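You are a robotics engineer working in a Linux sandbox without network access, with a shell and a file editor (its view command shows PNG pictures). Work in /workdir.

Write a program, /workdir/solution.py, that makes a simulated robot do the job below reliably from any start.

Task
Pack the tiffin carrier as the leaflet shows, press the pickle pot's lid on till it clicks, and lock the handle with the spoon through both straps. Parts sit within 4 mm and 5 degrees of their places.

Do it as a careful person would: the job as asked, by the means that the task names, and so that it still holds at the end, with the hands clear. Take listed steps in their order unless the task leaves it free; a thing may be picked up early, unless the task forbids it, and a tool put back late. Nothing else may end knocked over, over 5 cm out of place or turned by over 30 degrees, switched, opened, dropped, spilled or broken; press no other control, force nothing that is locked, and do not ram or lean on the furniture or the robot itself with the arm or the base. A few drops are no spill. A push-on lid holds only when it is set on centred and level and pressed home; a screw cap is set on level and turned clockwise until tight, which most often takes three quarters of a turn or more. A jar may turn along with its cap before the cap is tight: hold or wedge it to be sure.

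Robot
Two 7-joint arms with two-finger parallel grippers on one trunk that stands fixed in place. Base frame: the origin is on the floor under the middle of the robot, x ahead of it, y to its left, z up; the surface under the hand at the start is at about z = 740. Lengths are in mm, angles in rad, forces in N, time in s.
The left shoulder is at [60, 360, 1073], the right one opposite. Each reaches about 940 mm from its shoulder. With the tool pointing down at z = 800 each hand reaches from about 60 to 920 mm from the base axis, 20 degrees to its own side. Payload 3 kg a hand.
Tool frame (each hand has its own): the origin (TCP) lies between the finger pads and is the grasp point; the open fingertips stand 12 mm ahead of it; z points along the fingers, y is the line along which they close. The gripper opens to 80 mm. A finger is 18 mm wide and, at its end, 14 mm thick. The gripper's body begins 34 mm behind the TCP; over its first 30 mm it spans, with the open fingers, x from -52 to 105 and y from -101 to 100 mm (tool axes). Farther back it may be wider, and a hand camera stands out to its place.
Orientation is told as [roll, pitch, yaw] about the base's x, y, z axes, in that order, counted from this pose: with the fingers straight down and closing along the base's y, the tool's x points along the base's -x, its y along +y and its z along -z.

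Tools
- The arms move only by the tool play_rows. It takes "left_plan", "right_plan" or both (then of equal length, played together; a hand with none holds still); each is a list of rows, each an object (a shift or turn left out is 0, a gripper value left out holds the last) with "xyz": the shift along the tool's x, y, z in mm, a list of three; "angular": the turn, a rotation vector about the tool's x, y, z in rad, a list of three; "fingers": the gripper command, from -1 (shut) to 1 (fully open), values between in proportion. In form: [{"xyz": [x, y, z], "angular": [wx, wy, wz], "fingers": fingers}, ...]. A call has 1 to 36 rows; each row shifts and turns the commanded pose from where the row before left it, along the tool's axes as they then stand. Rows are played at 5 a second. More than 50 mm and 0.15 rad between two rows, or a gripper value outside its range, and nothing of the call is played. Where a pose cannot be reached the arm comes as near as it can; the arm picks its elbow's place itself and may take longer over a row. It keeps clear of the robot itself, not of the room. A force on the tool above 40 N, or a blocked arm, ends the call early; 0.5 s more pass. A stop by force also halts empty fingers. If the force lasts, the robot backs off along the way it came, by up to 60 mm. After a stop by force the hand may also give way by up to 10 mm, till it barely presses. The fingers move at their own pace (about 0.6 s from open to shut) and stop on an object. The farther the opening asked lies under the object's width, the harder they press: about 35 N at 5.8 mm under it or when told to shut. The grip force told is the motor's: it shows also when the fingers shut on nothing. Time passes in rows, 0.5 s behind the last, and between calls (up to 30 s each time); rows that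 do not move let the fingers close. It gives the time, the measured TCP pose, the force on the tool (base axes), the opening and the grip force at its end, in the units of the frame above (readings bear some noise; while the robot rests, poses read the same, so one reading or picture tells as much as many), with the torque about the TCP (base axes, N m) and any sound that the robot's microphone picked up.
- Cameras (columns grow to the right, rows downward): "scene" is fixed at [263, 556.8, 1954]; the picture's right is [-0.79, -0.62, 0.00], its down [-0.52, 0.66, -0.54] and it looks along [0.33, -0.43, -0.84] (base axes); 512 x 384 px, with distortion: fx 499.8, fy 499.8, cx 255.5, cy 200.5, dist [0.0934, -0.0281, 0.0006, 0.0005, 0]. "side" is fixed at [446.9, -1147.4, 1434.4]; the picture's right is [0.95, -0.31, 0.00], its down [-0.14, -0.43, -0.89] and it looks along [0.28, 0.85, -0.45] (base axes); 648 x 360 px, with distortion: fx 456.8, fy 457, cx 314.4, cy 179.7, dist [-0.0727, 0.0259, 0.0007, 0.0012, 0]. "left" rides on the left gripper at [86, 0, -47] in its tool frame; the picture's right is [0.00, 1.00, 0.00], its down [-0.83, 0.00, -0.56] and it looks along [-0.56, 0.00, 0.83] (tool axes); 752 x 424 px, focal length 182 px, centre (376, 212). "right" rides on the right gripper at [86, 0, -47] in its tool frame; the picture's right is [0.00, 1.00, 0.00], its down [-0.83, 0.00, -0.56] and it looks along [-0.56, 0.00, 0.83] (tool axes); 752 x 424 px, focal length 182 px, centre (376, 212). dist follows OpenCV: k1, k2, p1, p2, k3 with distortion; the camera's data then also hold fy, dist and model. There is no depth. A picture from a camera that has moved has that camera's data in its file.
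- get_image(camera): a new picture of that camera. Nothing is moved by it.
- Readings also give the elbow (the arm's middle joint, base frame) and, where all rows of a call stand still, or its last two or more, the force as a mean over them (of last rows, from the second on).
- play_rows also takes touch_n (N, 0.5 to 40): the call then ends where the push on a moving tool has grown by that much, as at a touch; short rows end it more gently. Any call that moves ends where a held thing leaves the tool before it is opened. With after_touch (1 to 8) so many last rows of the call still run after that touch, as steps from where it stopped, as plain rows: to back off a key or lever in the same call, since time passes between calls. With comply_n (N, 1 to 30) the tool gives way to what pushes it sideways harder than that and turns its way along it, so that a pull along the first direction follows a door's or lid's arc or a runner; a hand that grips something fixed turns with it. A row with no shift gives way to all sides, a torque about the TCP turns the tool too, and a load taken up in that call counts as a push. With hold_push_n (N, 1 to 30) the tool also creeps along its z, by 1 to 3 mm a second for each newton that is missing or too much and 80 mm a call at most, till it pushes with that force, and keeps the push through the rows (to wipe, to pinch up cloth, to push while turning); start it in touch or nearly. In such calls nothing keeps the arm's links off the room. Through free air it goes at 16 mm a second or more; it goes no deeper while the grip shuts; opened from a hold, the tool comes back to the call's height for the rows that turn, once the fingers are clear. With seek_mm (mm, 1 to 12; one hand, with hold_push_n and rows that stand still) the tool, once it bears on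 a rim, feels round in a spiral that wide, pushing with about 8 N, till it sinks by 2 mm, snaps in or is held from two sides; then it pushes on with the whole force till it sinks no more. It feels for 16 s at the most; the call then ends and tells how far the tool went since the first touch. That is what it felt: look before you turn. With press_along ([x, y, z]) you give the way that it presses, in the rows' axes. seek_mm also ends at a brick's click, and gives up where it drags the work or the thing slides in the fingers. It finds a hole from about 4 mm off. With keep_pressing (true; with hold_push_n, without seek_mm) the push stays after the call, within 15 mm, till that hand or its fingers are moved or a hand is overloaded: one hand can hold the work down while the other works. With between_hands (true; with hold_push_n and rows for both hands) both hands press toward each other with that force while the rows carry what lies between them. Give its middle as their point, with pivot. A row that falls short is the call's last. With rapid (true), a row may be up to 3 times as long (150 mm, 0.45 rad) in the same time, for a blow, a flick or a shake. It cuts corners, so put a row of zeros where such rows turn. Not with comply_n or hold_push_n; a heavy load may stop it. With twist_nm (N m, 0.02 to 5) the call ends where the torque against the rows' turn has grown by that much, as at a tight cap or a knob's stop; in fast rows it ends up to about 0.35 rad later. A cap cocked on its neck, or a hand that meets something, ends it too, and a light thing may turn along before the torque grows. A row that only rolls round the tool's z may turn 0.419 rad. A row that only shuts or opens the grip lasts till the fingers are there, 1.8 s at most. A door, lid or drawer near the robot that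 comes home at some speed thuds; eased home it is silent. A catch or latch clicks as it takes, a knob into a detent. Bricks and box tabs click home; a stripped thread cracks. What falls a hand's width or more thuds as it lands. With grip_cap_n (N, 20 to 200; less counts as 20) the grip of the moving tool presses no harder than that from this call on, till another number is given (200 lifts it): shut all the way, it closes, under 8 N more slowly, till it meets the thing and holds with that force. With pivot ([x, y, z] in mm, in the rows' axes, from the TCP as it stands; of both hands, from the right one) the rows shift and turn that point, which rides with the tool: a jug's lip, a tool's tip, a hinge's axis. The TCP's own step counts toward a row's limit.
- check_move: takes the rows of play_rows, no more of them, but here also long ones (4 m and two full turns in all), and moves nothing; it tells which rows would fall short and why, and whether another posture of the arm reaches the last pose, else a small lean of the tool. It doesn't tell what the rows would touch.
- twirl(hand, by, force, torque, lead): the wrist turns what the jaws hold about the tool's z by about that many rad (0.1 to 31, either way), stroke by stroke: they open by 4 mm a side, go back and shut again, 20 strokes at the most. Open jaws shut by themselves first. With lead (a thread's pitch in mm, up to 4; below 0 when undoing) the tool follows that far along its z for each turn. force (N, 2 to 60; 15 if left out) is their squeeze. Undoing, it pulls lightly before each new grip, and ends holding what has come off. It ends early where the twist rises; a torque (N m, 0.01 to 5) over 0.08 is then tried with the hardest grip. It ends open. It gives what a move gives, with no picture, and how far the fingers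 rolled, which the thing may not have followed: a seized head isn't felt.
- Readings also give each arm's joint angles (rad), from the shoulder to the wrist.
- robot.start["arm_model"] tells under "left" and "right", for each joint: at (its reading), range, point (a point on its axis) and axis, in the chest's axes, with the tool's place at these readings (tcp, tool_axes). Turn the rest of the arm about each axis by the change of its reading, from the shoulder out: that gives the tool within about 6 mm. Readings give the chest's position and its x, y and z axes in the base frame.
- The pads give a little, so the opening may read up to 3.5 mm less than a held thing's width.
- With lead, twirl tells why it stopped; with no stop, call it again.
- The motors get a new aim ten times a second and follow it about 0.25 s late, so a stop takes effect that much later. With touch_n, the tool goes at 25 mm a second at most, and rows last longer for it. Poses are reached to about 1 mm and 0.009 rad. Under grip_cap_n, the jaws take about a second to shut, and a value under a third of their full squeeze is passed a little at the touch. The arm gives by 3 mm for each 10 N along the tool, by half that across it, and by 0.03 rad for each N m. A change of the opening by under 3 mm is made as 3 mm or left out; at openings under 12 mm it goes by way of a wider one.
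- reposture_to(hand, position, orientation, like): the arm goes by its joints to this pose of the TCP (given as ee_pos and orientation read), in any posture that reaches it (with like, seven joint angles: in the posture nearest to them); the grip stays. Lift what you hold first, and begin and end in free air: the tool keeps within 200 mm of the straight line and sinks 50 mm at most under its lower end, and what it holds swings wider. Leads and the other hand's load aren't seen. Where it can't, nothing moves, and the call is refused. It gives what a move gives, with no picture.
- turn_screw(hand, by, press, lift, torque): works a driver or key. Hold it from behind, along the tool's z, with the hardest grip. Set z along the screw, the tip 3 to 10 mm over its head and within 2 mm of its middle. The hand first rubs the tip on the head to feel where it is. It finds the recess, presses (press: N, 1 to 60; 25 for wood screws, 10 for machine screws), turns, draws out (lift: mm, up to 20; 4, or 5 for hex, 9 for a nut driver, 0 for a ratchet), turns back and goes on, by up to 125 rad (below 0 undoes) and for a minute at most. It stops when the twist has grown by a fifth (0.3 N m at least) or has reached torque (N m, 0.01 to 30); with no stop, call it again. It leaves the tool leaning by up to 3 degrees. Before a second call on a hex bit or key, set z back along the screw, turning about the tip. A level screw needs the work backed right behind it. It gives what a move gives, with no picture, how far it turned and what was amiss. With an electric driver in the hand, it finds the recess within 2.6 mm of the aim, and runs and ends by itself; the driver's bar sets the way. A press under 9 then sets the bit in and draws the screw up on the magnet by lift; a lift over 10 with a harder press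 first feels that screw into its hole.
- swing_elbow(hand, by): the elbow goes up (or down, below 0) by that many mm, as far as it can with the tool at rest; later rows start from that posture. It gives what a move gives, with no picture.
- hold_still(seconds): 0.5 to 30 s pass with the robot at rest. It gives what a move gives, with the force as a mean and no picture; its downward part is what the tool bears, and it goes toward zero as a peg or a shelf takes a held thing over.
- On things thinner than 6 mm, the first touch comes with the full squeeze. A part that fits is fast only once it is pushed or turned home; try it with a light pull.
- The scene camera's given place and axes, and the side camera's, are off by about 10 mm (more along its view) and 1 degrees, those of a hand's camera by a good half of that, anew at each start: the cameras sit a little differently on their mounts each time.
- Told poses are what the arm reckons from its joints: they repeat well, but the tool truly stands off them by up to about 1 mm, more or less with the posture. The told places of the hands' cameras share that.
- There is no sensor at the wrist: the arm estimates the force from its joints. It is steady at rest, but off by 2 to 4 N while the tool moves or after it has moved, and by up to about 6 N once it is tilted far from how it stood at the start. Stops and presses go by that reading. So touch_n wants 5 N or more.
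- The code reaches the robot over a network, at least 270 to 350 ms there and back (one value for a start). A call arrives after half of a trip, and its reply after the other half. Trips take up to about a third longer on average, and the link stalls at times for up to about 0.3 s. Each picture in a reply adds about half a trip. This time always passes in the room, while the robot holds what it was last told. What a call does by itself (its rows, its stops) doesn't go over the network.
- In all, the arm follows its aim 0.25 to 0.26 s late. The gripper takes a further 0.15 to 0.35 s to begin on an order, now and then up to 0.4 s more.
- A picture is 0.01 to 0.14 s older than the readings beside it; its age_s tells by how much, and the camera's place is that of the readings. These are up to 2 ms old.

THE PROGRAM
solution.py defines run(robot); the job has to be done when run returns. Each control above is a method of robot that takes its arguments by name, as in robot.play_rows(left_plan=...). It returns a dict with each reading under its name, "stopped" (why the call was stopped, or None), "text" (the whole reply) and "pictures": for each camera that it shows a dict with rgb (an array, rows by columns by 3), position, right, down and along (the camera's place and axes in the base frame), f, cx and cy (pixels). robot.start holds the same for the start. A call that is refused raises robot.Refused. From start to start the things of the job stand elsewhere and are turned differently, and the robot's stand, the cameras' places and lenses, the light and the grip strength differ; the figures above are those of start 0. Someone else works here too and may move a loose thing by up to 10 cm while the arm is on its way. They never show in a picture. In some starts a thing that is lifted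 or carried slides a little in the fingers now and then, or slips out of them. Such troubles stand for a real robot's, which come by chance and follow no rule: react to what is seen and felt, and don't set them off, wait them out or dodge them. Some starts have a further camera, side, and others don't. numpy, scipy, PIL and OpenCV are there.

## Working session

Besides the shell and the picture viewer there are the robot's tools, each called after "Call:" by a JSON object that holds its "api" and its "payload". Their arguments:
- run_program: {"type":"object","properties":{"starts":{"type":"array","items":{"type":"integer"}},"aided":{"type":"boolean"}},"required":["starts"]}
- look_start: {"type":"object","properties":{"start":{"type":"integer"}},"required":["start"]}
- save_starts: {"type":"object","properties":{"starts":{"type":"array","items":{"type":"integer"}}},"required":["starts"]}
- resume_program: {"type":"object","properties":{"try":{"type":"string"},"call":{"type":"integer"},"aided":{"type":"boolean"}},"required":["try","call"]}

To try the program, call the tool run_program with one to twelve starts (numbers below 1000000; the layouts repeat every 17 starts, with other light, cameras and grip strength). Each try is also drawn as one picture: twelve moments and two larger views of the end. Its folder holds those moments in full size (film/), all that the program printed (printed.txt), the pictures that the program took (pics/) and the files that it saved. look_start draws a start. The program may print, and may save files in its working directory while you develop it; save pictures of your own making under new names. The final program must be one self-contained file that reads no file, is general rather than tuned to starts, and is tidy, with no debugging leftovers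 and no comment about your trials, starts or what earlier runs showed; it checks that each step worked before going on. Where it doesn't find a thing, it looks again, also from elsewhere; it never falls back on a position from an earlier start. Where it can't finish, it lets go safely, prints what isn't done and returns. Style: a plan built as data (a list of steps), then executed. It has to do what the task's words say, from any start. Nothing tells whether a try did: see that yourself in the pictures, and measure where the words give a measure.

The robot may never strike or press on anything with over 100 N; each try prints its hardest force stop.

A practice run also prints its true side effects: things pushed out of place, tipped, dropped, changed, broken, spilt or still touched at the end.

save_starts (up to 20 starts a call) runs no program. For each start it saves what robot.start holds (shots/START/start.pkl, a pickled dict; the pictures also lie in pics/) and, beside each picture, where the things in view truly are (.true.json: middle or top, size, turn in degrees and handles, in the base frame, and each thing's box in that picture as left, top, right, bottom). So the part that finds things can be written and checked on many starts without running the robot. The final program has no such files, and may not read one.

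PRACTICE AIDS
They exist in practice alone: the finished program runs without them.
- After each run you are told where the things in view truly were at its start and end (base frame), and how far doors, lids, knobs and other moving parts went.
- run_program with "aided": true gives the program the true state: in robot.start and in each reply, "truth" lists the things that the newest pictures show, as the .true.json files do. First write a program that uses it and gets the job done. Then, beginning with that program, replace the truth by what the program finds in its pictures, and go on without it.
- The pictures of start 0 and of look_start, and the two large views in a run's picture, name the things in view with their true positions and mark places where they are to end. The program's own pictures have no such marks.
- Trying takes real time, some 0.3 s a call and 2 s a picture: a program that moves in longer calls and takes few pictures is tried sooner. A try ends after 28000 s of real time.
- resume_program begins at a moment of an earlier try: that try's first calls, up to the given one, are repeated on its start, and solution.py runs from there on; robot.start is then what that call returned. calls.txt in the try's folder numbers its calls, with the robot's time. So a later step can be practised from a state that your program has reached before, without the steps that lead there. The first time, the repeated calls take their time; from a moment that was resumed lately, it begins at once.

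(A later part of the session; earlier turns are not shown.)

```bash
cd /workdir && cat src/00_head.py src/10_geometry.py src/20_vision.py
```

```text
"""Pack a tiffin carrier with two arms.

The job is a list of steps (PLAN, at the end of the file).  Every step looks
for its part, takes it, measures how it lies in the fingers, sets it in its
place and looks at the result.  Lengths are in mm and angles in rad; a pose is
a 4 x 4 matrix in the robot's base frame.
"""
import contextlib
import copy
import itertools
from dataclasses import dataclass, field, replace

import cv2
import numpy as np
from scipy.optimize import least_squares
from scipy.spatial.transform import Rotation

# ---------------------------------------------------------------- geometry

X, Y, Z = np.eye(3)
TOOL_DOWN = np.diag([-1.0, 1.0, -1.0])


def rad(degrees):
    return np.radians(degrees)


def wrap(angle, period=2 * np.pi):
    return (angle + period / 2) % period - period / 2


def norm(v):
    return np.linalg.norm(v, axis=-1)


def unit(v):
    return v / np.maximum(norm(v), 1e-9)[..., None]


def heading(angle):
    """The level unit vector (or vectors) at this angle from the base's x."""
    angle = np.asarray(angle, float)
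    return np.stack([np.cos(angle), np.sin(angle), np.zeros_like(angle)], -1)


def rotation(vector):
    return cv2.Rodrigues(np.asarray(vector, float))[0]


def rotation_vector(matrix):
    return Rotation.from_matrix(matrix[:3, :3]).as_rotvec()


def pose(position=(0, 0, 0), axes=np.eye(3)):
    result = np.eye(4)
    result[:3, :3] = axes
    result[:3, 3] = position
    return result


def upright(position, yaw=0.0):
    return pose(position, rotation(yaw * Z))


def tool_pose(position, yaw=0.0, lean=0.0):
    """Fingers down, camera facing along yaw; lean > 0 points the fingers that way too."""
    return pose(position, rotation(yaw * Z) @ rotation(-lean * Y) @ TOOL_DOWN)


def inverse(a):
    return pose(-a[:3, :3].T @ a[:3, 3], a[:3, :3].T)


def carry(a, points):
    return np.asarray(points, float) @ a[:3, :3].T + a[:3, 3]


def shifted(a, offset):
    return pose(a[:3, 3] + offset, a[:3, :3])


def nudged(a, step):
    """Pose a after a small shift and turn (six numbers) in its own axes."""
    return a @ pose(step[:3], rotation(step[3:6]))


def turned_copies(place, turns):
    return np.array([place @ upright((0, 0, 0), 2 * np.pi * k / turns) for k in range(turns)])


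def yaw_of(a):
    return np.arctan2(a[1, 0], a[0, 0])


def tilt_of(a):
    return np.arccos(np.clip(a[2, 2], -1, 1))


def gap(a, b):
    """Distance and angle between two poses."""
    return norm(a[:3, 3] - b[:3, 3]), norm(rotation_vector(inverse(a) @ b))


def between(a, b, share):
    turn = rotation_vector(inverse(a) @ b)
    return pose(a[:3, 3] + share * (b[:3, 3] - a[:3, 3]), a[:3, :3] @ rotation(share * turn))


# ---------------------------------------------------------------- pictures

CAMERA_DIP = np.arctan2(0.5624, 0.8269)
NOMINAL_MOUNT = pose((86, 0, -47), np.array([
    [0, -np.cos(CAMERA_DIP), -np.sin(CAMERA_DIP)],
    [1, 0, 0],
    [0, -np.sin(CAMERA_DIP), np.cos(CAMERA_DIP)]]))


def sample(image, uv):
    """Interpolated values of an image at an array of pixel positions (n x m x 2)."""
    uv = np.nan_to_num(uv).astype(np.float32)
    return cv2.remap(image, uv[..., 0], uv[..., 1], cv2.INTER_CUBIC, borderMode=cv2.BORDER_REPLICATE)


class View:
    """A hand camera's picture, with the pose of the tool and of the camera."""

    def __init__(self, picture, mount, opening, told_mount):
        axes = np.column_stack([picture["right"], picture["down"], picture["along"]])
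        told = pose(picture["position"], Rotation.from_matrix(axes).as_matrix())
        self.tool = told @ inverse(told_mount)
        self.camera = self.tool @ mount
        self.opening = opening
        self.rgb = np.ascontiguousarray(picture["rgb"])
        self.focal = float(picture["f"])
        self.centre = np.array([picture["cx"], picture["cy"]], float) - 0.5
        self.layers = {}
        self.load = []

    @property
    def eye(self):
        return self.camera[:3, 3]

    def from_tool(self):
        """The same view in the tool's frame, for things that ride in the hand."""
        other = copy.copy(self)
        other.tool, other.camera = np.eye(4), inverse(self.tool) @ self.camera
        return other

    def layer(self, name):
        """The picture as grey, as colour, or as the strength of white, red or blue."""
        if name not in self.layers:
            rgb = self.rgb.astype(np.float32)
            red, green, blue = cv2.split(rgb)
            self.layers[name] = {"grey": lambda: (red + green + blue) / 3,
                                 "colour": lambda: rgb,
                                 "white": lambda: rgb.min(2),
                                 "red": lambda: red - (green + blue) / 2,
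                                 "blue": lambda: blue - (red + green) / 2}[name]()
        return self.layers[name]

    def project(self, points):
        local = carry(inverse(self.camera), points)
        depth = np.where(local[..., 2:] > 5, local[..., 2:], np.nan)
        return local[..., :2] / depth * self.focal + self.centre

    def rays(self, uv):
        """Directions, in the camera's axes, of pixel positions."""
        flat = (np.asarray(uv, float) - self.centre) / self.focal
        return np.concatenate([flat, np.ones_like(flat[..., :1])], -1)

    def inside(self, uv, margin=3):
        height, width = self.rgb.shape[:2]
        return ((uv[..., 0] > margin) & (uv[..., 0] < width - 1 - margin)
                & (uv[..., 1] > margin) & (uv[..., 1] < height - 1 - margin))

    def sees(self, points):
        uv = self.project(points)
        inside = self.inside(uv)
        pixel = np.where(inside[..., None], uv, 0).round().astype(int)
        return inside & (self.cover()[pixel[..., 1], pixel[..., 0]] == 0)

    def past(self, load):
        """The same view with a load in the way: convex clouds of points in the tool's frame."""
        other = copy.copy(self)
        other.load = load
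        return other

    def cover(self):
        """Mask of what the own hand and its load hide."""
        mask = np.zeros(self.rgb.shape[:2], np.uint8)
        for solid in hand_in_picture(self.opening) + self.load:
            uv = self.project(carry(self.tool, solid))
            uv = uv[np.isfinite(uv).all(1)]
            if len(uv) > 2:
                corners = cv2.convexHull(np.clip(uv, -3000, 3000).round().astype(np.int32))
                cv2.fillConvexPoly(mask, corners, 1)
        return cv2.dilate(mask, np.ones((5, 5), np.uint8))


def box_corners(xs, ys, zs):
    return np.array(list(itertools.product(xs, ys, zs)), float)


def drum(radius, low, high):
    """Points that span an upright cylinder."""
    ring = radius * heading(np.linspace(0, 2 * np.pi, 36, endpoint=False))
    return np.vstack([ring + low * Z, ring + high * Z])


def hand_in_picture(opening):
    """The convex parts of the hand that its own camera sees, in the tool's frame."""
    half = opening / 2
    parts = [box_corners((-22, 22), (-103, 103), (-60, -34))]
    for side in (-1, 1):
        pad = box_corners((-9.5, 9.5), (half - 1, half + 15), (-6, 11))
        shank = np.vstack([box_corners((-11, 11), (half + 8, half + 17), (-5,)),
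                           box_corners((-11, 11), (half + 12, half + 28), (-21, -36))])
        parts += [pad * (1, side, 1), shank * (1, side, 1)]
    return parts


@dataclass
class Edges:
    """Points on a thing's edges, in its own frame.

    along and outward are directions at each point.  contrast is +1 where the
    inner side is the brighter in the named layer, -1 where it is the darker and
    0 where either may be.
    """
    points: np.ndarray
    along: np.ndarray
    outward: np.ndarray
    contrast: int = 0
    layer: str = "colour"
    weight: float = 1.0

    def only(self, chosen):
        return Edges(self.points[chosen], self.along[chosen], self.outward[chosen],
                     self.contrast, self.layer, self.weight)

    def at(self, place):
        axes = place[:3, :3].T
        return Edges(carry(place, self.points), self.along @ axes, self.outward @ axes,
                     self.contrast, self.layer, self.weight)


def merged(outline):
    """The same edges in as few groups as their looks allow."""
    groups = {}
    for edges in outline:
        groups.setdefault((edges.contrast, edges.layer, edges.weight), []).append(edges)
    return [Edges(*(np.vstack([getattr(edges, name) for edges in group]) for name in ("points", "along", "outward")),
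                  *look) for look, group in groups.items()]


def line(start, end, outward, spacing=2.0, count=None, **look):
    start, end = np.asarray(start, float), np.asarray(end, float)
    count = count or max(2, round(norm(end - start) / spacing) + 1)
    points = np.linspace(start, end, count)
    return Edges(points, np.tile(unit(end - start), (count, 1)),
                 np.tile(np.asarray(outward, float), (count, 1)), **look)


def circle(radius, height, count=90, **look):
    angles = np.linspace(0, 2 * np.pi, count, endpoint=False)
    return Edges(radius * heading(angles) + height * Z, heading(angles + np.pi / 2), heading(angles), **look)


def edge_profiles(view, edges, reach, cover=None):
    """Strength of the picture's edges across the model's edges (given in the base frame).

    Returns the indices of the points in sight, their pixels and normals, the
    offsets searched and the strength at each of them.
    """
    uv = view.project(edges.points)
    tangent = unit(view.project(edges.points + 0.3 * edges.along) - uv)
    normal = tangent[:, ::-1] * (1, -1)
    normal *= np.sign(np.sum(normal * (view.project(edges.points + 0.3 * edges.outward) - uv), 1))[:, None]
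    seen = np.flatnonzero(view.inside(uv) & np.isfinite(normal).all(1))
    if cover is not None:
        pixel = uv[seen].round().astype(int)
        seen = seen[cover[pixel[:, 1], pixel[:, 0]] == 0]
    uv, tangent, normal = uv[seen], tangent[seen], normal[seen]
    offsets = np.arange(-reach - 1, reach + 1.01, 0.5)
    if not len(seen):
        return seen, uv, normal, offsets[1:-1], np.zeros((0, len(offsets) - 2))
    track = uv[:, None] + offsets[None, :, None] * normal[:, None]
    image = view.layer(edges.layer)
    profile = sum(sample(image, track + k * tangent[:, None]) for k in (-1, 0, 1)) / 3
    slope = profile[:, :-2] - profile[:, 2:]
    if slope.ndim == 3:
        strength = norm(slope) / np.sqrt(3)
    else:
        strength = slope * edges.contrast if edges.contrast else np.abs(slope)
    return seen, uv, normal, offsets[1:-1], strength


def find_edges(view, edges, reach, cover=None, faint=2.5):
    """For each model point in sight, the picture's edge near it.

    Returns indices, the edge's pixels, the normals there and a trust from 0 to 1.
    """
    seen, uv, normal, offsets, strength = edge_profiles(view, edges, reach, cover)
    middle = strength[:, 1:-1]
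    peak = (middle >= strength[:, :-2]) & (middle > strength[:, 2:]) & (middle > faint)
    merit = np.sqrt(np.where(peak, middle, 0)) * np.exp(-0.5 * (offsets[1:-1] / reach) ** 2)
    rows, best = np.arange(len(seen)), merit.argmax(1) + 1
    before, top, after = (strength[rows, best + k] for k in (-1, 0, 1))
    shift = offsets[best] + 0.25 * (before - after) / np.minimum(before - 2 * top + after, -1e-6)
    found = peak[rows, best - 1]
    trust = np.where(found, top / (np.abs(top) + 8), 0)
    return seen, uv + np.where(found, shift, 0)[:, None] * normal, normal, trust


@dataclass
class Fit:
    """A fitted pose, the share of the model's visible edges that the pictures confirm, and their number."""
    place: np.ndarray
    share: float
    count: int


def fit_pose(outline, views, guess, play, reaches=(6, 3, 1.5, 1.5)):
    """Refine a thing's pose till its edges lie on those in the pictures.

    outline(eye) gives the thing's edges as seen from a point of its own frame.
    play is how far the pose may be off the guess: three shifts and three turns
    in the thing's axes, 0 for what is known.
    """
    free = np.flatnonzero(play)
    stiffness = np.diag(1 / np.square(np.asarray(play, float)[free]))
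    covers = [view.cover() for view in views]
    place, misses, trusts, weights = guess, np.zeros(0), np.zeros(0), np.zeros(0)
    for reach in reaches:
        hits = []
        for number, (view, cover) in enumerate(zip(views, covers)):
            for edges in merged(outline(carry(inverse(place), view.eye))):
                seen, uv, normal, trust = find_edges(view, edges.at(place), reach, cover)
                hits.append((np.full(len(seen), number), edges.points[seen], view.rays(uv)[:, :2],
                             normal * view.focal, trust, np.full(len(seen), edges.weight)))
        numbers, points, aims, normals, trusts, weights = (np.concatenate(column) for column in zip(*hits))
        if len(points) < 8:
            return Fit(guess, 0.0, 0)
        for _ in range(5):
            to_camera = np.array([inverse(view.camera) @ place for view in views])[numbers]
            local = np.einsum("nij,nj->ni", to_camera[:, :3, :3], points) + to_camera[:, :3, 3]
            flat = local[:, :2] / local[:, 2:]
            misses = np.sum((flat - aims) * normals, 1)
            slope = np.column_stack([normals, -np.sum(normals * flat, 1)]) / local[:, 2:]
            slope = np.einsum("ni,nij->nj", slope, to_camera[:, :3, :3])
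            slope = np.hstack([slope, np.cross(points, slope)])[:, free]
            say = weights * trusts ** 2 / (1 + (misses / (0.3 * reach)) ** 2)
            off_guess = inverse(guess) @ place
            off_guess = np.r_[off_guess[:3, 3], rotation_vector(off_guess)][free]
            step = np.zeros(6)
            step[free] = -np.linalg.solve(slope.T @ (slope * say[:, None]) + stiffness,
                                          slope.T @ (say * misses) + stiffness @ off_guess)
            place = nudged(place, step)
    confirmed = (trusts > 0.35) & (np.abs(misses) < 0.8)
    return Fit(place, float(np.sum(weights * confirmed) / weights.sum()), int(confirmed.sum()))


def fit_along(outline, views, guess, play):
    """The best fit of a thing that may have been slid some way along its x."""
    fits = [fit_pose(outline, views, guess @ pose(slid * X), play) for slid in range(-18, 19, 6)]
    return max(fits, key=lambda fit: fit.share)
```

```bash
cd /workdir && cat src/25_calibration.py src/30_arm.py
```

```text
# ---------------------------------------------------------------- hand cameras

def told_shift(views, readings):
    """By how much the views' tool poses lie beside those that the arm has read, in the tool's axes.

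    The readings bear a small bias in the base's axes, so a shift of that size counts as none.
    """
    terms = [np.c_[tool[:3, :3], np.eye(3)] for tool in readings] + [0.3 * np.eye(3, 6, 3)]
    offsets = [(view.tool - tool)[:3, 3] for view, tool in zip(views, readings)] + [np.zeros(3)]
    shift = np.linalg.lstsq(np.vstack(terms), np.concatenate(offsets), rcond=None)[0][:3]
    return shift * (norm(shift) > 1.5)


def finger_edges(opening):
    """Edges of the fingers' bright side faces, in the tool's frame."""
    white = dict(contrast=1, layer="grey", spacing=1.0)
    result = []
    for side in (-1, 1):
        def at(x, y, z):
            return x, side * (opening / 2 + y), z
        result += [line(at(9, 9.42, -3), at(9, 9.42, 8.5), -side * Y, **white),
                   line(at(9, 14.51, -3), at(9, 14.51, 8.5), side * Y, **white),
                   line(at(9, 10.8, 10.43), at(9, 13, 10.43), Z, weight=2, **white),
                   line(at(10.5, 15.64, -7), at(10.5, 24.27, -20), side * Y, **white),
                   line(at(10.5, 25.5, -23), at(10.5, 25.5, -28), side * Y, **white),
                   line(at(10.5, 15, -30.14), at(10.5, 25, -30.14), -Z, **white)]
    return result


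def features(view):
    grey = cv2.createCLAHE(2.0, (6, 4)).apply(cv2.cvtColor(view.rgb, cv2.COLOR_RGB2GRAY))
    free = 255 - 255 * cv2.dilate(view.cover(), np.ones((45, 45), np.uint8))
    sift = cv2.SIFT_create(2500, contrastThreshold=0.02, enable_precise_upscale=True)
    marks, looks = sift.detectAndCompute(grey, free)
    if looks is None:
        return np.zeros((0, 2)), np.zeros(0), np.zeros((0, 128), np.float32)
    return (np.array([mark.pt for mark in marks]), np.array([mark.size for mark in marks]),
            np.sqrt(looks / looks.sum(1, keepdims=True)))


def matched_rays(views):
    """Pairs of rays to one spot of the room: view numbers, both rays and a weight."""
    found = [features(view) for view in views]
    pairs = []
    for i, j in itertools.combinations(range(len(views)), 2):
        (uv_i, size_i, look_i), (uv_j, size_j, look_j) = found[i], found[j]
        if norm(views[i].eye - views[j].eye) < 40 or min(len(uv_i), len(uv_j)) < 2:
            continue
        alike = look_i @ look_j.T
        rows, partner = np.arange(len(uv_i)), alike.argmax(1)
        mutual = alike.argmax(0)[partner] == rows
        second, first = np.sort(np.partition(alike, -2, axis=1)[:, -2:], axis=1).T
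        ray_i, ray_j = views[i].rays(uv_i), views[j].rays(uv_j[partner])
        a, b = unit(ray_i) @ views[i].camera[:3, :3].T, unit(ray_j) @ views[j].camera[:3, :3].T
        base, across = views[j].eye - views[i].eye, np.cross(a, b)
        meet_ahead = np.all([np.sum(np.cross(base, ray) * across, 1) > 200 * norm(across) ** 2 for ray in (a, b)], 0)
        good = mutual & (1 - first < 0.64 * (1 - second)) & (np.abs(across @ unit(base)) < 0.06) & meet_ahead
        weight = 1 / np.maximum(1, np.maximum(size_i, size_j[partner]) / 3)
        pairs.append(np.column_stack([rows * 0 + i, rows * 0 + j, ray_i, ray_j, weight])[good])
    return np.vstack(pairs) if pairs else np.zeros((0, 9))


def ray_misses(views, pairs, mount):
    """By how many pixels matched rays miss each other with the camera on this mount."""
    cameras = np.array([view.tool @ mount for view in views])
    one, other = cameras[pairs[:, 0].astype(int)], cameras[pairs[:, 1].astype(int)]
    a = np.einsum("nij,nj->ni", one[:, :3, :3], pairs[:, 2:5])
    b = np.einsum("nij,nj->ni", other[:, :3, :3], pairs[:, 5:8])
    base = other[:, :3, 3] - one[:, :3, 3]
    slope_a = np.einsum("nji,nj->ni", one[:, :3, :2], np.cross(b, base))
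    slope_b = np.einsum("nji,nj->ni", other[:, :3, :2], np.cross(base, a))
    miss = np.sum(np.cross(base, a) * b, 1) / np.hypot(norm(slope_a), norm(slope_b))
    return miss * views[0].focal * pairs[:, 8]


def calibrate_mount(views, needed):
    """Where the camera really sits on the hand, from views of the room and of the own fingers.

    Returns None if the views disagree, or if less than the needed share of the fingers' edges lies in place.
    """
    pairs = matched_rays(views)
    if len(pairs) < 60:
        return None
    scale = np.array([1, 1, 1, 0.01, 0.01, 0.01])

    def mount(x):
        return nudged(NOMINAL_MOUNT, x * scale)

    def finger_misses(x, points, pixels, normals):
        local = carry(inverse(mount(x)), points)
        uv = local[:, :2] / local[:, 2:] * views[0].focal + views[0].centre
        return np.sum((uv - pixels) * normals, 1)

    def with_fingers(x):
        """The mount refined on the fingers' edges, and the share of these edges that then lie in place."""
        for reach in (5, 3, 1.5):
            hits = []
            for view in views:
                view.camera = view.tool @ mount(x)
                for edges in finger_edges(view.opening):
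                    seen, uv, normal, trust = find_edges(view, edges.at(view.tool), reach, faint=12)
                    hits.append((edges.points[seen], uv, normal, 0.4 * edges.weight * trust))
            *marks, weights = (np.concatenate(column) for column in zip(*hits))
            x = least_squares(lambda x: np.r_[ray_misses(views, pairs, mount(x)), weights * finger_misses(x, *marks)],
                              x, loss="cauchy", f_scale=0.15 * reach).x
        return x, np.mean([np.mean((weights > 0) & (np.abs(finger_misses(x, *marks)) < 0.6))
                           for *marks, weights in hits if len(weights)])

    x = np.zeros(6)
    for slack in (3, 1, 0.3):
        x = least_squares(lambda x: ray_misses(views, pairs, mount(x)), x, loss="cauchy", f_scale=slack).x
    along_fingers = np.r_[NOMINAL_MOUNT[2, :3], 0, 0, 0]     # the room tells little about that shift
    x, share = max((with_fingers(x + shift * along_fingers) for shift in range(-6, 7, 2)), key=lambda fit: fit[1])
    for view in views:
        view.camera = view.tool @ mount(x)
    agreed = share > needed and np.mean(np.abs(ray_misses(views, pairs, mount(x))) < 1) > 0.4
    return mount(x) if agreed and norm(x[:3]) < 35 else None


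# ---------------------------------------------------------------- arms

WRIST_BACK, WRIST_OFFSET, ARM_LENGTH = 207.0, 88.0, 719.0
WRIST_RANGE = (-3.648, 2.077)
FINGERTIP = 10.5
GENTLE, FIRM = 20, 200      # limits of the grip's force, in N


class Trouble(Exception):
    """A step did not go as it should have."""


@dataclass
class Pace:
    """The longest shift and turn of one row."""
    shift: float
    turn: float


BRISK, STEADY, SLOW, CREEP = Pace(45, 0.135), Pace(26, 0.09), Pace(6, 0.03), Pace(1.2, 0.01)


def in_rows(start, end):
    """The way to a pose in as few rows as the robot takes."""
    distance, angle = gap(start, end)
    count = int(max(distance / 49.5, angle / 0.148)) + 1
    return [between(start, end, (k + 1) / count) for k in range(count)]


def easing(rows):
    """The shares of a way that are done after each row; the first row and the last are shorter."""
    steps = np.ones(int(np.ceil(rows)) + 1 if rows > 1 else 1)
    steps[[0, -1]] = 0.5
    return np.cumsum(steps) / steps.sum()


def tool_yaw(tool):
    """The yaw that a tool would have if it were turned to point down by the shortest way."""
    return np.arctan2(-tool[1, 0] - tool[0, 1], tool[1, 1] - tool[0, 0])


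def pointing_down(tool):
    return tool_pose(tool[:3, 3], tool_yaw(tool))


def drawn_back(tool, distance):
    return tool @ pose(-distance * Z)


class Arm:
    """One arm with its gripper and its camera."""

    def __init__(self, robot, name):
        self.robot, self.name = robot, name
        self.side = 1 if name == "left" else -1
        start = self.reading = robot.start
        self.shoulder = np.add(start["chest position"],
                               np.dot(start["arm_model"][name]["point"][0], start["chest axes"]))
        self.home = tool_pose((420, self.side * 450, 1080))
        self.posture = start[name + "_joint angles"]
        self.mount = NOMINAL_MOUNT          # where the camera sits
        self.told_mount = NOMINAL_MOUNT     # where the robot takes it to sit
        self.aim = self.tool
        self.sounds = ""

    # What the arm can do.

    def wrist(self, tools):
        """Where the wrist stands, as near to the shoulder as may be, for tool poses."""
        axis = tools[..., :3, 2]
        flange = tools[..., :3, 3] - WRIST_BACK * axis
        away = flange - self.shoulder
        return flange - WRIST_OFFSET * unit(away - axis * np.sum(away * axis, -1, keepdims=True))

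    def spare_reach(self, tools):
        return ARM_LENGTH - norm(self.wrist(tools) - self.shoulder)

    def wrist_turn(self, tools):
        """The last joint's angle for tool poses, and how far that is from its limits."""
        axis = tools[..., :3, 2]
        outward = tools[..., :3, 3] - WRIST_BACK * axis - self.wrist(tools)
        turn = self.side * np.arctan2(-np.sum(outward * tools[..., :3, 1], -1),
                                      -np.sum(outward * tools[..., :3, 0], -1))
        middle, half = np.mean(WRIST_RANGE), np.ptp(WRIST_RANGE) / 2
        off_middle = wrap(turn - middle)
        return middle + off_middle, half - np.abs(off_middle)

    def swing(self, start, end):
        """The turn about the vertical from one tool pose to another that the last joint allows."""
        def yaw(tool):
            away = tool[:3, 3] - self.shoulder
            return np.arctan2(away[1], away[0]) + self.side * self.wrist_turn(tool)[0]
        rough = yaw(end) - yaw(start)
        return rough + wrap(tool_yaw(end) - tool_yaw(start) - rough)

    def leg(self, start, end, pace):
        """Poses, one for each row, that lead straight from start to end."""
        swing = self.swing(start, end)
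        if gap(start, end)[1] < 0.3 and abs(swing) > np.pi:
            swing = wrap(swing)
        unswung = pose(end[:3, 3], rotation(-swing * Z) @ end[:3, :3])
        distance, lean = gap(start, unswung)
        poses = []
        for share in easing(max(distance / pace.shift, (abs(swing) + lean) / pace.turn)):
            at = between(start, unswung, share)
            poses.append(pose(at[:3, 3], rotation(share * swing * Z) @ at[:3, :3]))
        return poses

    # What the arm tells.

    @property
    def tool(self):
        axes = Rotation.from_euler("xyz", self.reading[self.name + "_orientation"]).as_matrix()
        return pose(self.reading[self.name + "_ee_pos"], axes @ TOOL_DOWN)

    @property
    def opening(self):
        return self.reading[self.name + "_opening"]

    @property
    def squeeze(self):
        return self.reading[self.name + "_grasp_force"]

    @property
    def wound(self):
        """Whether the elbow has wandered aside."""
        return abs(self.reading[self.name + "_joint angles"][2]) > 0.7

    def grips(self, width):
        return 0.5 * width < self.opening < width + 4 and self.squeeze > 8

    def look(self):
        """A new view.  Its camera's place tells the tool's pose best, so moves go on from that."""
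        reply = self.robot.get_image(camera=self.name)
        self.sounds += reply.get("heard") or ""
        view = View(reply["pictures"][self.name], self.mount, self.opening, self.told_mount)
        self.aim = view.tool
        return view

    # What the arm does.

    def play(self, poses, opening=None, **options):
        """Go through these poses, one a row.  Returns why the arm stopped early, or None."""
        poses = [step for a, b in zip([self.aim] + poses, poses) for step in in_rows(a, b)]
        for first in range(0, len(poses), 36):
            rows = []
            for target in poses[first:first + 36]:
                step = inverse(self.aim) @ target
                rows.append({"xyz": step[:3, 3].tolist(), "angular": rotation_vector(step).tolist()})
                self.aim = target
            if opening is not None and first == 0:
                rows[0]["fingers"] = float(np.clip(opening / 40 - 1, -1, 1))
            try:
                self.reading = self.robot.play_rows(**{self.name + "_plan": rows}, **options)
            except self.robot.Refused as refusal:
                self.aim = self.tool
                raise Trouble(f"the {self.name} arm refused a move: {refusal}") from None
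            self.sounds += self.reading.get("heard") or ""
            distance, angle = gap(self.aim, self.tool)
            if self.reading["stopped"] or distance > 12 or angle > 0.06:
                self.aim = self.tool
                return self.reading["stopped"] or "fell short"
        return None

    def move(self, *targets, pace=BRISK, **options):
        poses = []
        for target in targets:
            poses += self.leg(poses[-1] if poses else self.aim, target, pace)
        return self.play(poses, **options)

    def unwind(self):
        """At home: bring the elbow back up."""
        with contextlib.suppress(self.robot.Refused):
            self.reading = self.robot.reposture_to(hand=self.name, position=self.home[:3, 3].tolist(),
                                                   orientation=[0, 0, 0], like=self.posture)
            self.aim = self.tool

    def set_opening(self, opening, **options):
        """Open or shut the fingers.  A jolt may halt them, so the order is given till they rest."""
        for attempt in range(5):
            before = self.opening
            stopped = self.play([self.aim], opening, **options)
            if attempt and not stopped and abs(self.opening - before) < 0.3:
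                break

    def shut_on(self, part):
        self.set_opening(0, grip_cap_n=part.squeeze)
```

```bash
cd /workdir && cat src/40_parts.py
```

```text
# ---------------------------------------------------------------- the parts
# A part's own frame has its origin under its middle and z up.  The frame's
# straps, the handle's plate and the spoon's stem lie along x.

TIN_RADIUS, TIN_HEIGHT = 57.5, 52.0
STRAP_AT, STRAP_TOP = 60.6, 194.7
SLOT_LOW, SLOT_HIGH = 174.0, 181.5
BOWL_AT, SPOON_TIP, SPOON_TRAVEL = 78.0, -100.0, 168.0
STEEL, HOLLOW = dict(contrast=1, layer="white"), dict(contrast=-1, layer="white")
RED, BLUE = dict(contrast=1, layer="red"), dict(contrast=1, layer="blue")


def facing(edges, eye, low=-1.0, high=1.0):
    """The part of a circle whose outward side is turned so far toward the eye."""
    toward = np.sum(edges.outward * unit((eye - edges.points) * (1, 1, 0)), 1)
    return edges.only((toward >= low) & (toward <= high))


def rod_outline(start, end, radius, eye, **look):
    start, end = np.asarray(start, float), np.asarray(end, float)
    axis = unit(end - start)
    to_eye = eye - start - axis * np.dot(eye - start, axis)
    near = min(radius / max(norm(to_eye), 1e-6), 0.99)
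    across = np.cross(axis, unit(to_eye)) * np.sqrt(1 - near ** 2)
    sides = [near * unit(to_eye) + sign * across for sign in (-1, 1)]
    return [line(start + radius * side, end + radius * side, side, **look) for side in sides]


def silhouette(cloud, eye, count, **look):
    """The outline of a convex cloud of points, evenly spread as the eye sees it."""
    sight = cloud - eye
    axes = np.linalg.svd(sight.mean(0)[None])[2]
    flat = sight @ axes[1:].T / (sight @ axes[0])[:, None]
    hull = cv2.convexHull(flat.astype(np.float32), returnPoints=False)[:, 0]
    corners = cloud[np.r_[hull, hull[0]]]
    length = np.r_[0, np.cumsum(norm(np.diff(unit(corners - eye), axis=0)))]
    marks = np.interp(np.linspace(0, length[-1], count, endpoint=False), length, np.arange(len(corners)))
    sides = np.diff(corners, axis=0)[marks.astype(int)]
    points = corners[marks.astype(int)] + (marks % 1)[:, None] * sides
    outward = unit(np.cross(sides, points - eye))
    outward *= np.sign(np.sum(outward * (points - cloud.mean(0)), 1))[:, None]
    return Edges(points, unit(sides), outward, **look)


def not_behind(edges, eye, inside):
    """The points whose line of sight doesn't pass through the space that inside() tells."""
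    depth = np.arange(3.0, 150.0, 3.0)[None, :, None]
    sight = edges.points[:, None] + depth * unit(eye - edges.points)[:, None]
    return edges.only(~inside(sight).any(1))


def in_drum(radius, low, high):
    return lambda p: (norm(p[..., :2]) < radius) & (p[..., 2] > low) & (p[..., 2] < high)


def tin_outline(eye):
    return [circle(TIN_RADIUS, 50.9, **STEEL), circle(54.7, 50.5, **HOLLOW)]


def lid_outline(eye):
    rim = not_behind(circle(TIN_RADIUS, 8.3, **STEEL), eye, in_drum(15, 10, 29))
    knob_top = facing(circle(13.6, 26.8, 30, **HOLLOW), eye, high=-0.1)
    knob_foot = facing(circle(13.6, 13, 40, weight=2, **HOLLOW), eye, low=0.3)
    return [rim, knob_top, knob_foot] + rod_outline((0, 0, 15), (0, 0, 25), 13.6, eye, weight=2, **HOLLOW)


def pot_outline(eye):
    return [facing(circle(19.7, 27.4, 60, **STEEL), eye, high=-0.3), circle(17.7, 27.4, 60, **HOLLOW),
            facing(circle(22.2, 1.2, 60, weight=0.5, **STEEL), eye, low=0.3)]


def pot_lid_outline(eye):
    return [facing(circle(23.6, 10.8, 72, **BLUE), eye, high=0.0), facing(circle(23.5, 0, 72, **BLUE), eye, low=0.15)]


def grip_outline(eye):
    return silhouette(np.vstack([drum(8, -40, 40), drum(6.3, -42, 42)])[:, ::-1] + 42 * Z, eye, 90, weight=1.5, **RED)


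def handle_outline(eye):
    top, edges = 3.4, []
    for sign in (-1, 1):
        end = top if sign * eye[0] < 71 else 0.5
        edges += [line((-69, sign * 19, top), (69, sign * 19, top), sign * Y, 3, **STEEL),
                  line((sign * 71, -17, end), (sign * 71, 17, end), sign * X, **STEEL)]
        if sign * eye[0] > 57.3:
            edges.append(line((sign * 64, -11, top), (sign * 64, 11, top), -sign * X, **STEEL))
        if sign * eye[0] < 64:
            edges.append(line((sign * 57.3, -11, top), (sign * 57.3, 11, top), sign * X, **STEEL))

    def in_grip(p):
        return (np.abs(p[..., 0]) < 46) & (np.hypot(p[..., 1], p[..., 2] - 42) < 10)

    return [not_behind(part, eye, in_grip) for part in edges] + [grip_outline(eye)]


def handle_side_outline(eye):
    """What shows of the handle when it lies on its side: the plate's narrow upper face and the grip."""
    edges = [grip_outline(eye)]
    for sign in (-1, 1):
        face = 2 + 2.2 * sign
        edges += [line((-69, -18.6, face), (69, -18.6, face), sign * Z, 3, **STEEL),
                  line((sign * 71, -18.6, 1), (sign * 71, -18.6, 3), sign * X, 1, weight=2, **STEEL)]
    return edges


def bowl_outline(eye):
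    angles = np.linspace(-2.6, 2.6, 44)
    return [Edges((22.1, 15, 0) * heading(angles) + (BOWL_AT, 0, 0.4),
                  unit((22.1, 15, 0) * heading(angles + np.pi / 2)), heading(angles), **STEEL)]


def spoon_outline(eye):
    """The spoon's origin lies on the upper face of its stem."""
    edges = bowl_outline(eye) + [line((SPOON_TIP, -1, 0), (SPOON_TIP, 1, 0), -X, 1, weight=2, **STEEL)]
    for sign in (-1, 1):
        edges += [line((-88, sign * 5, 0), (53, sign * 5, 0), sign * Y, 3, **STEEL),
                  line((-99, sign * 2, 0), (-91, sign * 4.7, 0), sign * Y, 1.5, **STEEL)]
    return edges


def strap_outline(eye, sign, low):
    """One strap from this height up.  Its flanks mirror the room, but its narrow top faces are bright."""
    corners = [(-11.8, low), (-11.8, 185), (-4.5, STRAP_TOP), (4.5, STRAP_TOP), (11.8, 185), (11.8, low)]
    front = 1.5 * np.sign(eye[0] - sign * STRAP_AT)
    edges = []
    for a, b in zip(corners, corners[1:]):
        a, b = np.array([sign * STRAP_AT, *a]), np.array([sign * STRAP_AT, *b])
        along = unit(b - a)
        outward = np.cross(X, along)
        turned_to_eye = np.dot(outward, unit(eye - a))
        if outward[2] > 0.1 and turned_to_eye > 0.2:
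            edges += [line(a + along + x * X, b - along + x * X, x * X, count=7, weight=2, **STEEL)
                      for x in (-1.5, 1.5)]
        else:
            face = -front if turned_to_eye > 0 else front
            edges.append(line(a + along + face * X, b - along + face * X, outward + face * X / 3,
                              6 if norm(b - a) > 30 else 2, weight=0.6))
    return edges


def frame_outline(eye, filled=0.0, low=14.0):
    """Edges of the frame, filled with tins up to a height; the straps from low upward."""
    base = facing(circle(62.0, 4.0, 120, **STEEL), eye, low=0.05 if filled else -1)
    edges = [base.only(np.abs(base.points[:, 1]) > 14)] + strap_outline(eye, -1, low) + strap_outline(eye, 1, low)
    return [not_behind(part, eye, in_drum(TIN_RADIUS + 0.5, 8, filled)) for part in edges] if filled else edges


def leaflet_outline(eye):
    """The leaflet is a tent of card.  Its origin lies in the middle of its front edge."""
    edges = [line((0, -205, 1), (0, 205, 1), -X, 8, **STEEL)]
    for sign in (-1, 1):
        foot, ridge = np.array([0, sign * 210, 0]), np.array([96, sign * 210, 265])
        knee = foot + 0.15 * (ridge - foot)
        edges += [line(foot, knee, sign * Y, 4, weight=2, **STEEL), line(knee, ridge, sign * Y, 10)]
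    return edges


@dataclass
class Solid:
    """An upright column with a rounded, oblong footprint."""
    place: np.ndarray
    half: tuple
    rounding: float
    top: float

    def at(self, place):
        return Solid(place @ self.place, self.half, self.rounding, self.top)

    @property
    def summit(self):
        return self.place[2, 3] + self.top

    def offsets(self, points):
        """How far points lie beside the column, and how far above it."""
        x, y, z = np.moveaxis(points - self.place[:3, 3], -1, 0)
        cos, sin = np.cos(yaw_of(self.place)), np.sin(yaw_of(self.place))
        along, across = np.abs(cos * x + sin * y) - self.half[0], np.abs(cos * y - sin * x) - self.half[1]
        return np.hypot(np.maximum(along, 0), np.maximum(across, 0)) - self.rounding, z - self.top

    def distance(self, points):
        beside, above = self.offsets(points)
        return np.hypot(np.maximum(beside, 0), np.maximum(above, 0)) + np.minimum(np.maximum(beside, above), 0)

    def underside(self):
        """Points spread over the footprint."""
        reach = np.add(self.half, self.rounding)
        grid = box_corners(*(np.linspace(-r, r, int(r / 9) + 2) for r in reach), (0,))
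        over = np.maximum(np.abs(grid[:, :2]) - self.half, 0)
        grid[:, :2] -= np.sign(grid[:, :2]) * unit(over) * np.maximum(norm(over) - self.rounding, 0)[:, None]
        return carry(self.place, grid)


def column(radius, top, half=(0, 0), at=(0, 0, 0)):
    return Solid(pose(at), half, radius, top)


@dataclass(eq=False)
class Hold:
    """A way to hold a part: the tool's pose in the part's frame and what speaks against it."""
    grip: np.ndarray
    cost: float = 0.0


@dataclass(eq=False)
class Pull(Hold):
    """A way to slide a part with one finger of the open hand."""
    ways: tuple = (90,)         # the directions in which it can slide the part, in degrees from the part's x
    sink: float = 0.0           # how far the fingertip may first sink, to bear on the part


LEANS = {0: 0, -12: 0.3, -24: 1.8, -36: 4, 12: 6, 18: 10}     # farther forward, the camera sinks below a rim


def holds(point, yaws, leans=LEANS, rolls={0: 0}):
    """Holds at a point.  Leans, and rolls about the part's x, are given in degrees with their cost."""
    return [Hold(pose(point, rotation(rad(roll) * X)) @ tool_pose((0, 0, 0), rad(yaw), rad(lean)),
                 leans[lean] + rolls[roll]) for yaw, lean, roll in itertools.product(yaws, leans, rolls)]


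def pulls(point, way, sink=20.0):
    """Pulls that begin with one fingertip just over a point and the other one higher.

    A finger that bears on the part can veer from the way; one that pushes its flank cannot.
    """
    fingers = [pose(axes=rotation(side * rad(8) * X)) @ pose((0, -side * 47, -FINGERTIP)) for side in (-1, 1)]
    ways = [way + veer for veer in ((0, -45, 45, -80, 80) if sink else (0,))]
    return [Pull(tool_pose(point + 9 * Z, rad(yaw), rad(lean)) @ finger, abs(lean) / 12, ways, sink)
            for lean, yaw, finger in itertools.product((0, -12, 12, -24, 24), range(0, 360, 30), fingers)]


@dataclass(eq=False)
class Part:
    name: str
    outline: callable
    solids: list
    turns: int                  # in how many turns about z it looks the same
    holds: list = None
    width: float = None         # between the shut fingers
    gape: float = None          # opening of the fingers round it
    seat: np.ndarray = None     # its place in the frame
    hue: float = None           # of the food in it, in degrees
    squeeze: float = FIRM       # the most that it bears
    heights: tuple = (0.0,)     # at which its origin may lie over the table
    pulls: list = ()
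    lying: np.ndarray = None    # if it has fallen over: the pose of its upright form in this one

    def body(self):
        """Convex clouds of points that span the part."""
        return [np.vstack([solid.underside(), solid.underside() + solid.top * Z]) for solid in self.solids]


ROUND = 36


def tin(name, seat, hue):
    """A tin is held by its rim, and pulled with one finger inside the rim."""
    hooks = [Pull(hold.grip) for hold in holds((0, 86, 38), (0, 180), {0: 0}, {-20: 0})]
    return Part(name, tin_outline, [column(TIN_RADIUS, TIN_HEIGHT)], ROUND,
                holds((0, 56, 49.5), (0, 180)), 3.5, 26, pose(seat * Z), hue, pulls=hooks)


def handle_on_side(roll, height):
    """The handle, rolled over by so many degrees.  It is then held by either end of its plate."""
    lying = pose((0, -25, height), rotation(rad(-roll) * X))
    _, ys, zs = carry(lying, box_corners((0,), (-19, 19), (0, 4))).T
    solids = [column(0, zs.max(), (71, np.ptp(ys) / 2), (0, ys.mean(), 0)), column(0, 36, (42, 25))]
    ends = [hold for x, yaw in ((54, 180), (-54, 0))
            for hold in holds(carry(lying, (x, -13, 2)), (yaw,), {0: 0, 12: 2, -12: 3}, {90 - roll: 0})]
    slides = [pull for x, way in ((56, 0), (-56, 180)) for pull in pulls(carry(lying, (x, -19, 2)), way)]

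    def outline(eye):
        return [edges.at(lying) for edges in handle_side_outline(carry(inverse(lying), eye))]

    return Part(HANDLE.name, outline, solids, 1, ends, 4, 26, pulls=slides, lying=lying)


FRAME = Part("frame", frame_outline,
             [column(62, 10)] + [column(0, STRAP_TOP, (1.5, 12), (x, 0, 0)) for x in (-STRAP_AT, STRAP_AT)], 2,
             holds((STRAP_AT, 0, 175), (90, -90), {**LEANS, 28: 12, 40: 15}), 3, 30)
RICE, CURRY, SALAD = tin("rice tin", 4, 42), tin("curry tin", 50, 12), tin("salad tin", 96, 78)
POT = Part("pickle pot", pot_outline, [column(22, 28)], ROUND,
           holds((0, 0, 25), (0,)), 44, 49, pose(106 * Z), squeeze=GENTLE, pulls=pulls((0, -37, 0), 90, sink=0))
POT_LID = Part("pot lid", pot_lid_outline, [column(24, 11)], ROUND,
               holds((0, 0, 12.5), (0,), {**LEANS, 24: 11}), 46.5, 60, pose(127.5 * Z), squeeze=GENTLE,
               pulls=pulls((0, 5, 11), 90))
LID = Part("tiffin lid", lid_outline, [column(TIN_RADIUS, 12), column(14, 28)], ROUND,
           holds((0, 0, 24.5), (0,)), 27, 46, pose(142 * Z), pulls=pulls((0, 42, 12), 90))
HANDLE = Part("handle", handle_outline, [column(0, 4, (71, 19)), column(8, 50, (36, 9))], 2,
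              holds((0, 0, 38.5), (0,), {-12: 0, 0: 0.5, -24: 1.5, 20: 12}, {0: 0, -14: 2, 14: 2, -28: 6, 28: 6}),
              15, 36, pose(170 * Z), pulls=pulls((64, 0, 4), 0))
SPOON = Part("spoon", spoon_outline, [column(5, 1, (95, 0)), column(15, 1, (7, 0), (BOWL_AT, 0, 0))], 1,
             holds((BOWL_AT, 0, 0), (180,), {15: 0, 22: 0.2}) + holds((BOWL_AT, 0, 8), (180,), {10: 30}),
             27.5, 46, pose((12, 0, 177)), heights=(20.5, 4.5),
             pulls=pulls((BOWL_AT, 0, 1), 0) + pulls((-80, 0, 1), 180))
SPOON_REST = column(0, 18, (60, 16), (0, 0, -SPOON.heights[0]))
LEAFLET = Part("leaflet", leaflet_outline,
               [column(0, 53 * (k + 1), (96 - 19 * k, 210), (96, 0, 0)) for k in range(5)], 1)
TINS = [RICE, CURRY, SALAD]
CONTENTS = TINS + [POT, POT_LID, LID, HANDLE, SPOON]
FALLEN = [replace(POT_LID, lying=pose(11 * Z, rotation(np.pi * X))),
          handle_on_side(93, 19.2), handle_on_side(115, 26.0)]


def forms(part):
    """A part standing upright, and then the ways in which it may lie after a fall."""
    return [form for form in [FRAME, LEAFLET] + CONTENTS + FALLEN if form.name == part.name]


def carrier_outline(packed, low=14.0):
    """The outline of the frame with these parts in it: straps, base and the uppermost tin or lid."""
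    tiers = [part for part in TINS + [LID] if part in packed]

    def outline(eye):
        if not tiers:
            return frame_outline(eye, 0, low)
        top = tiers[-1]
        edges = [edges.at(top.seat) for edges in top.outline(eye - top.seat[:3, 3])]
        return edges + frame_outline(eye, top.seat[2, 3] + top.solids[0].top - 3, low)

    return outline


def straps_outline(eye):
    """The straps' heads over the packed tins."""
    return frame_outline(eye, 150, 150)


def head_outline(eye):
    """The top of the packed carrier: straps, lid and handle."""
    return straps_outline(eye) + [edges.at(part.seat) for part in (LID, HANDLE)
                                  for edges in part.outline(eye - part.seat[:3, 3])]


def spoon_pose(frame, tip):
    """The spoon in line with the slots, its tip at this x of the frame."""
    return frame @ pose((tip - SPOON_TIP, 0, (SLOT_LOW + SLOT_HIGH) / 2 + 0.5))
```

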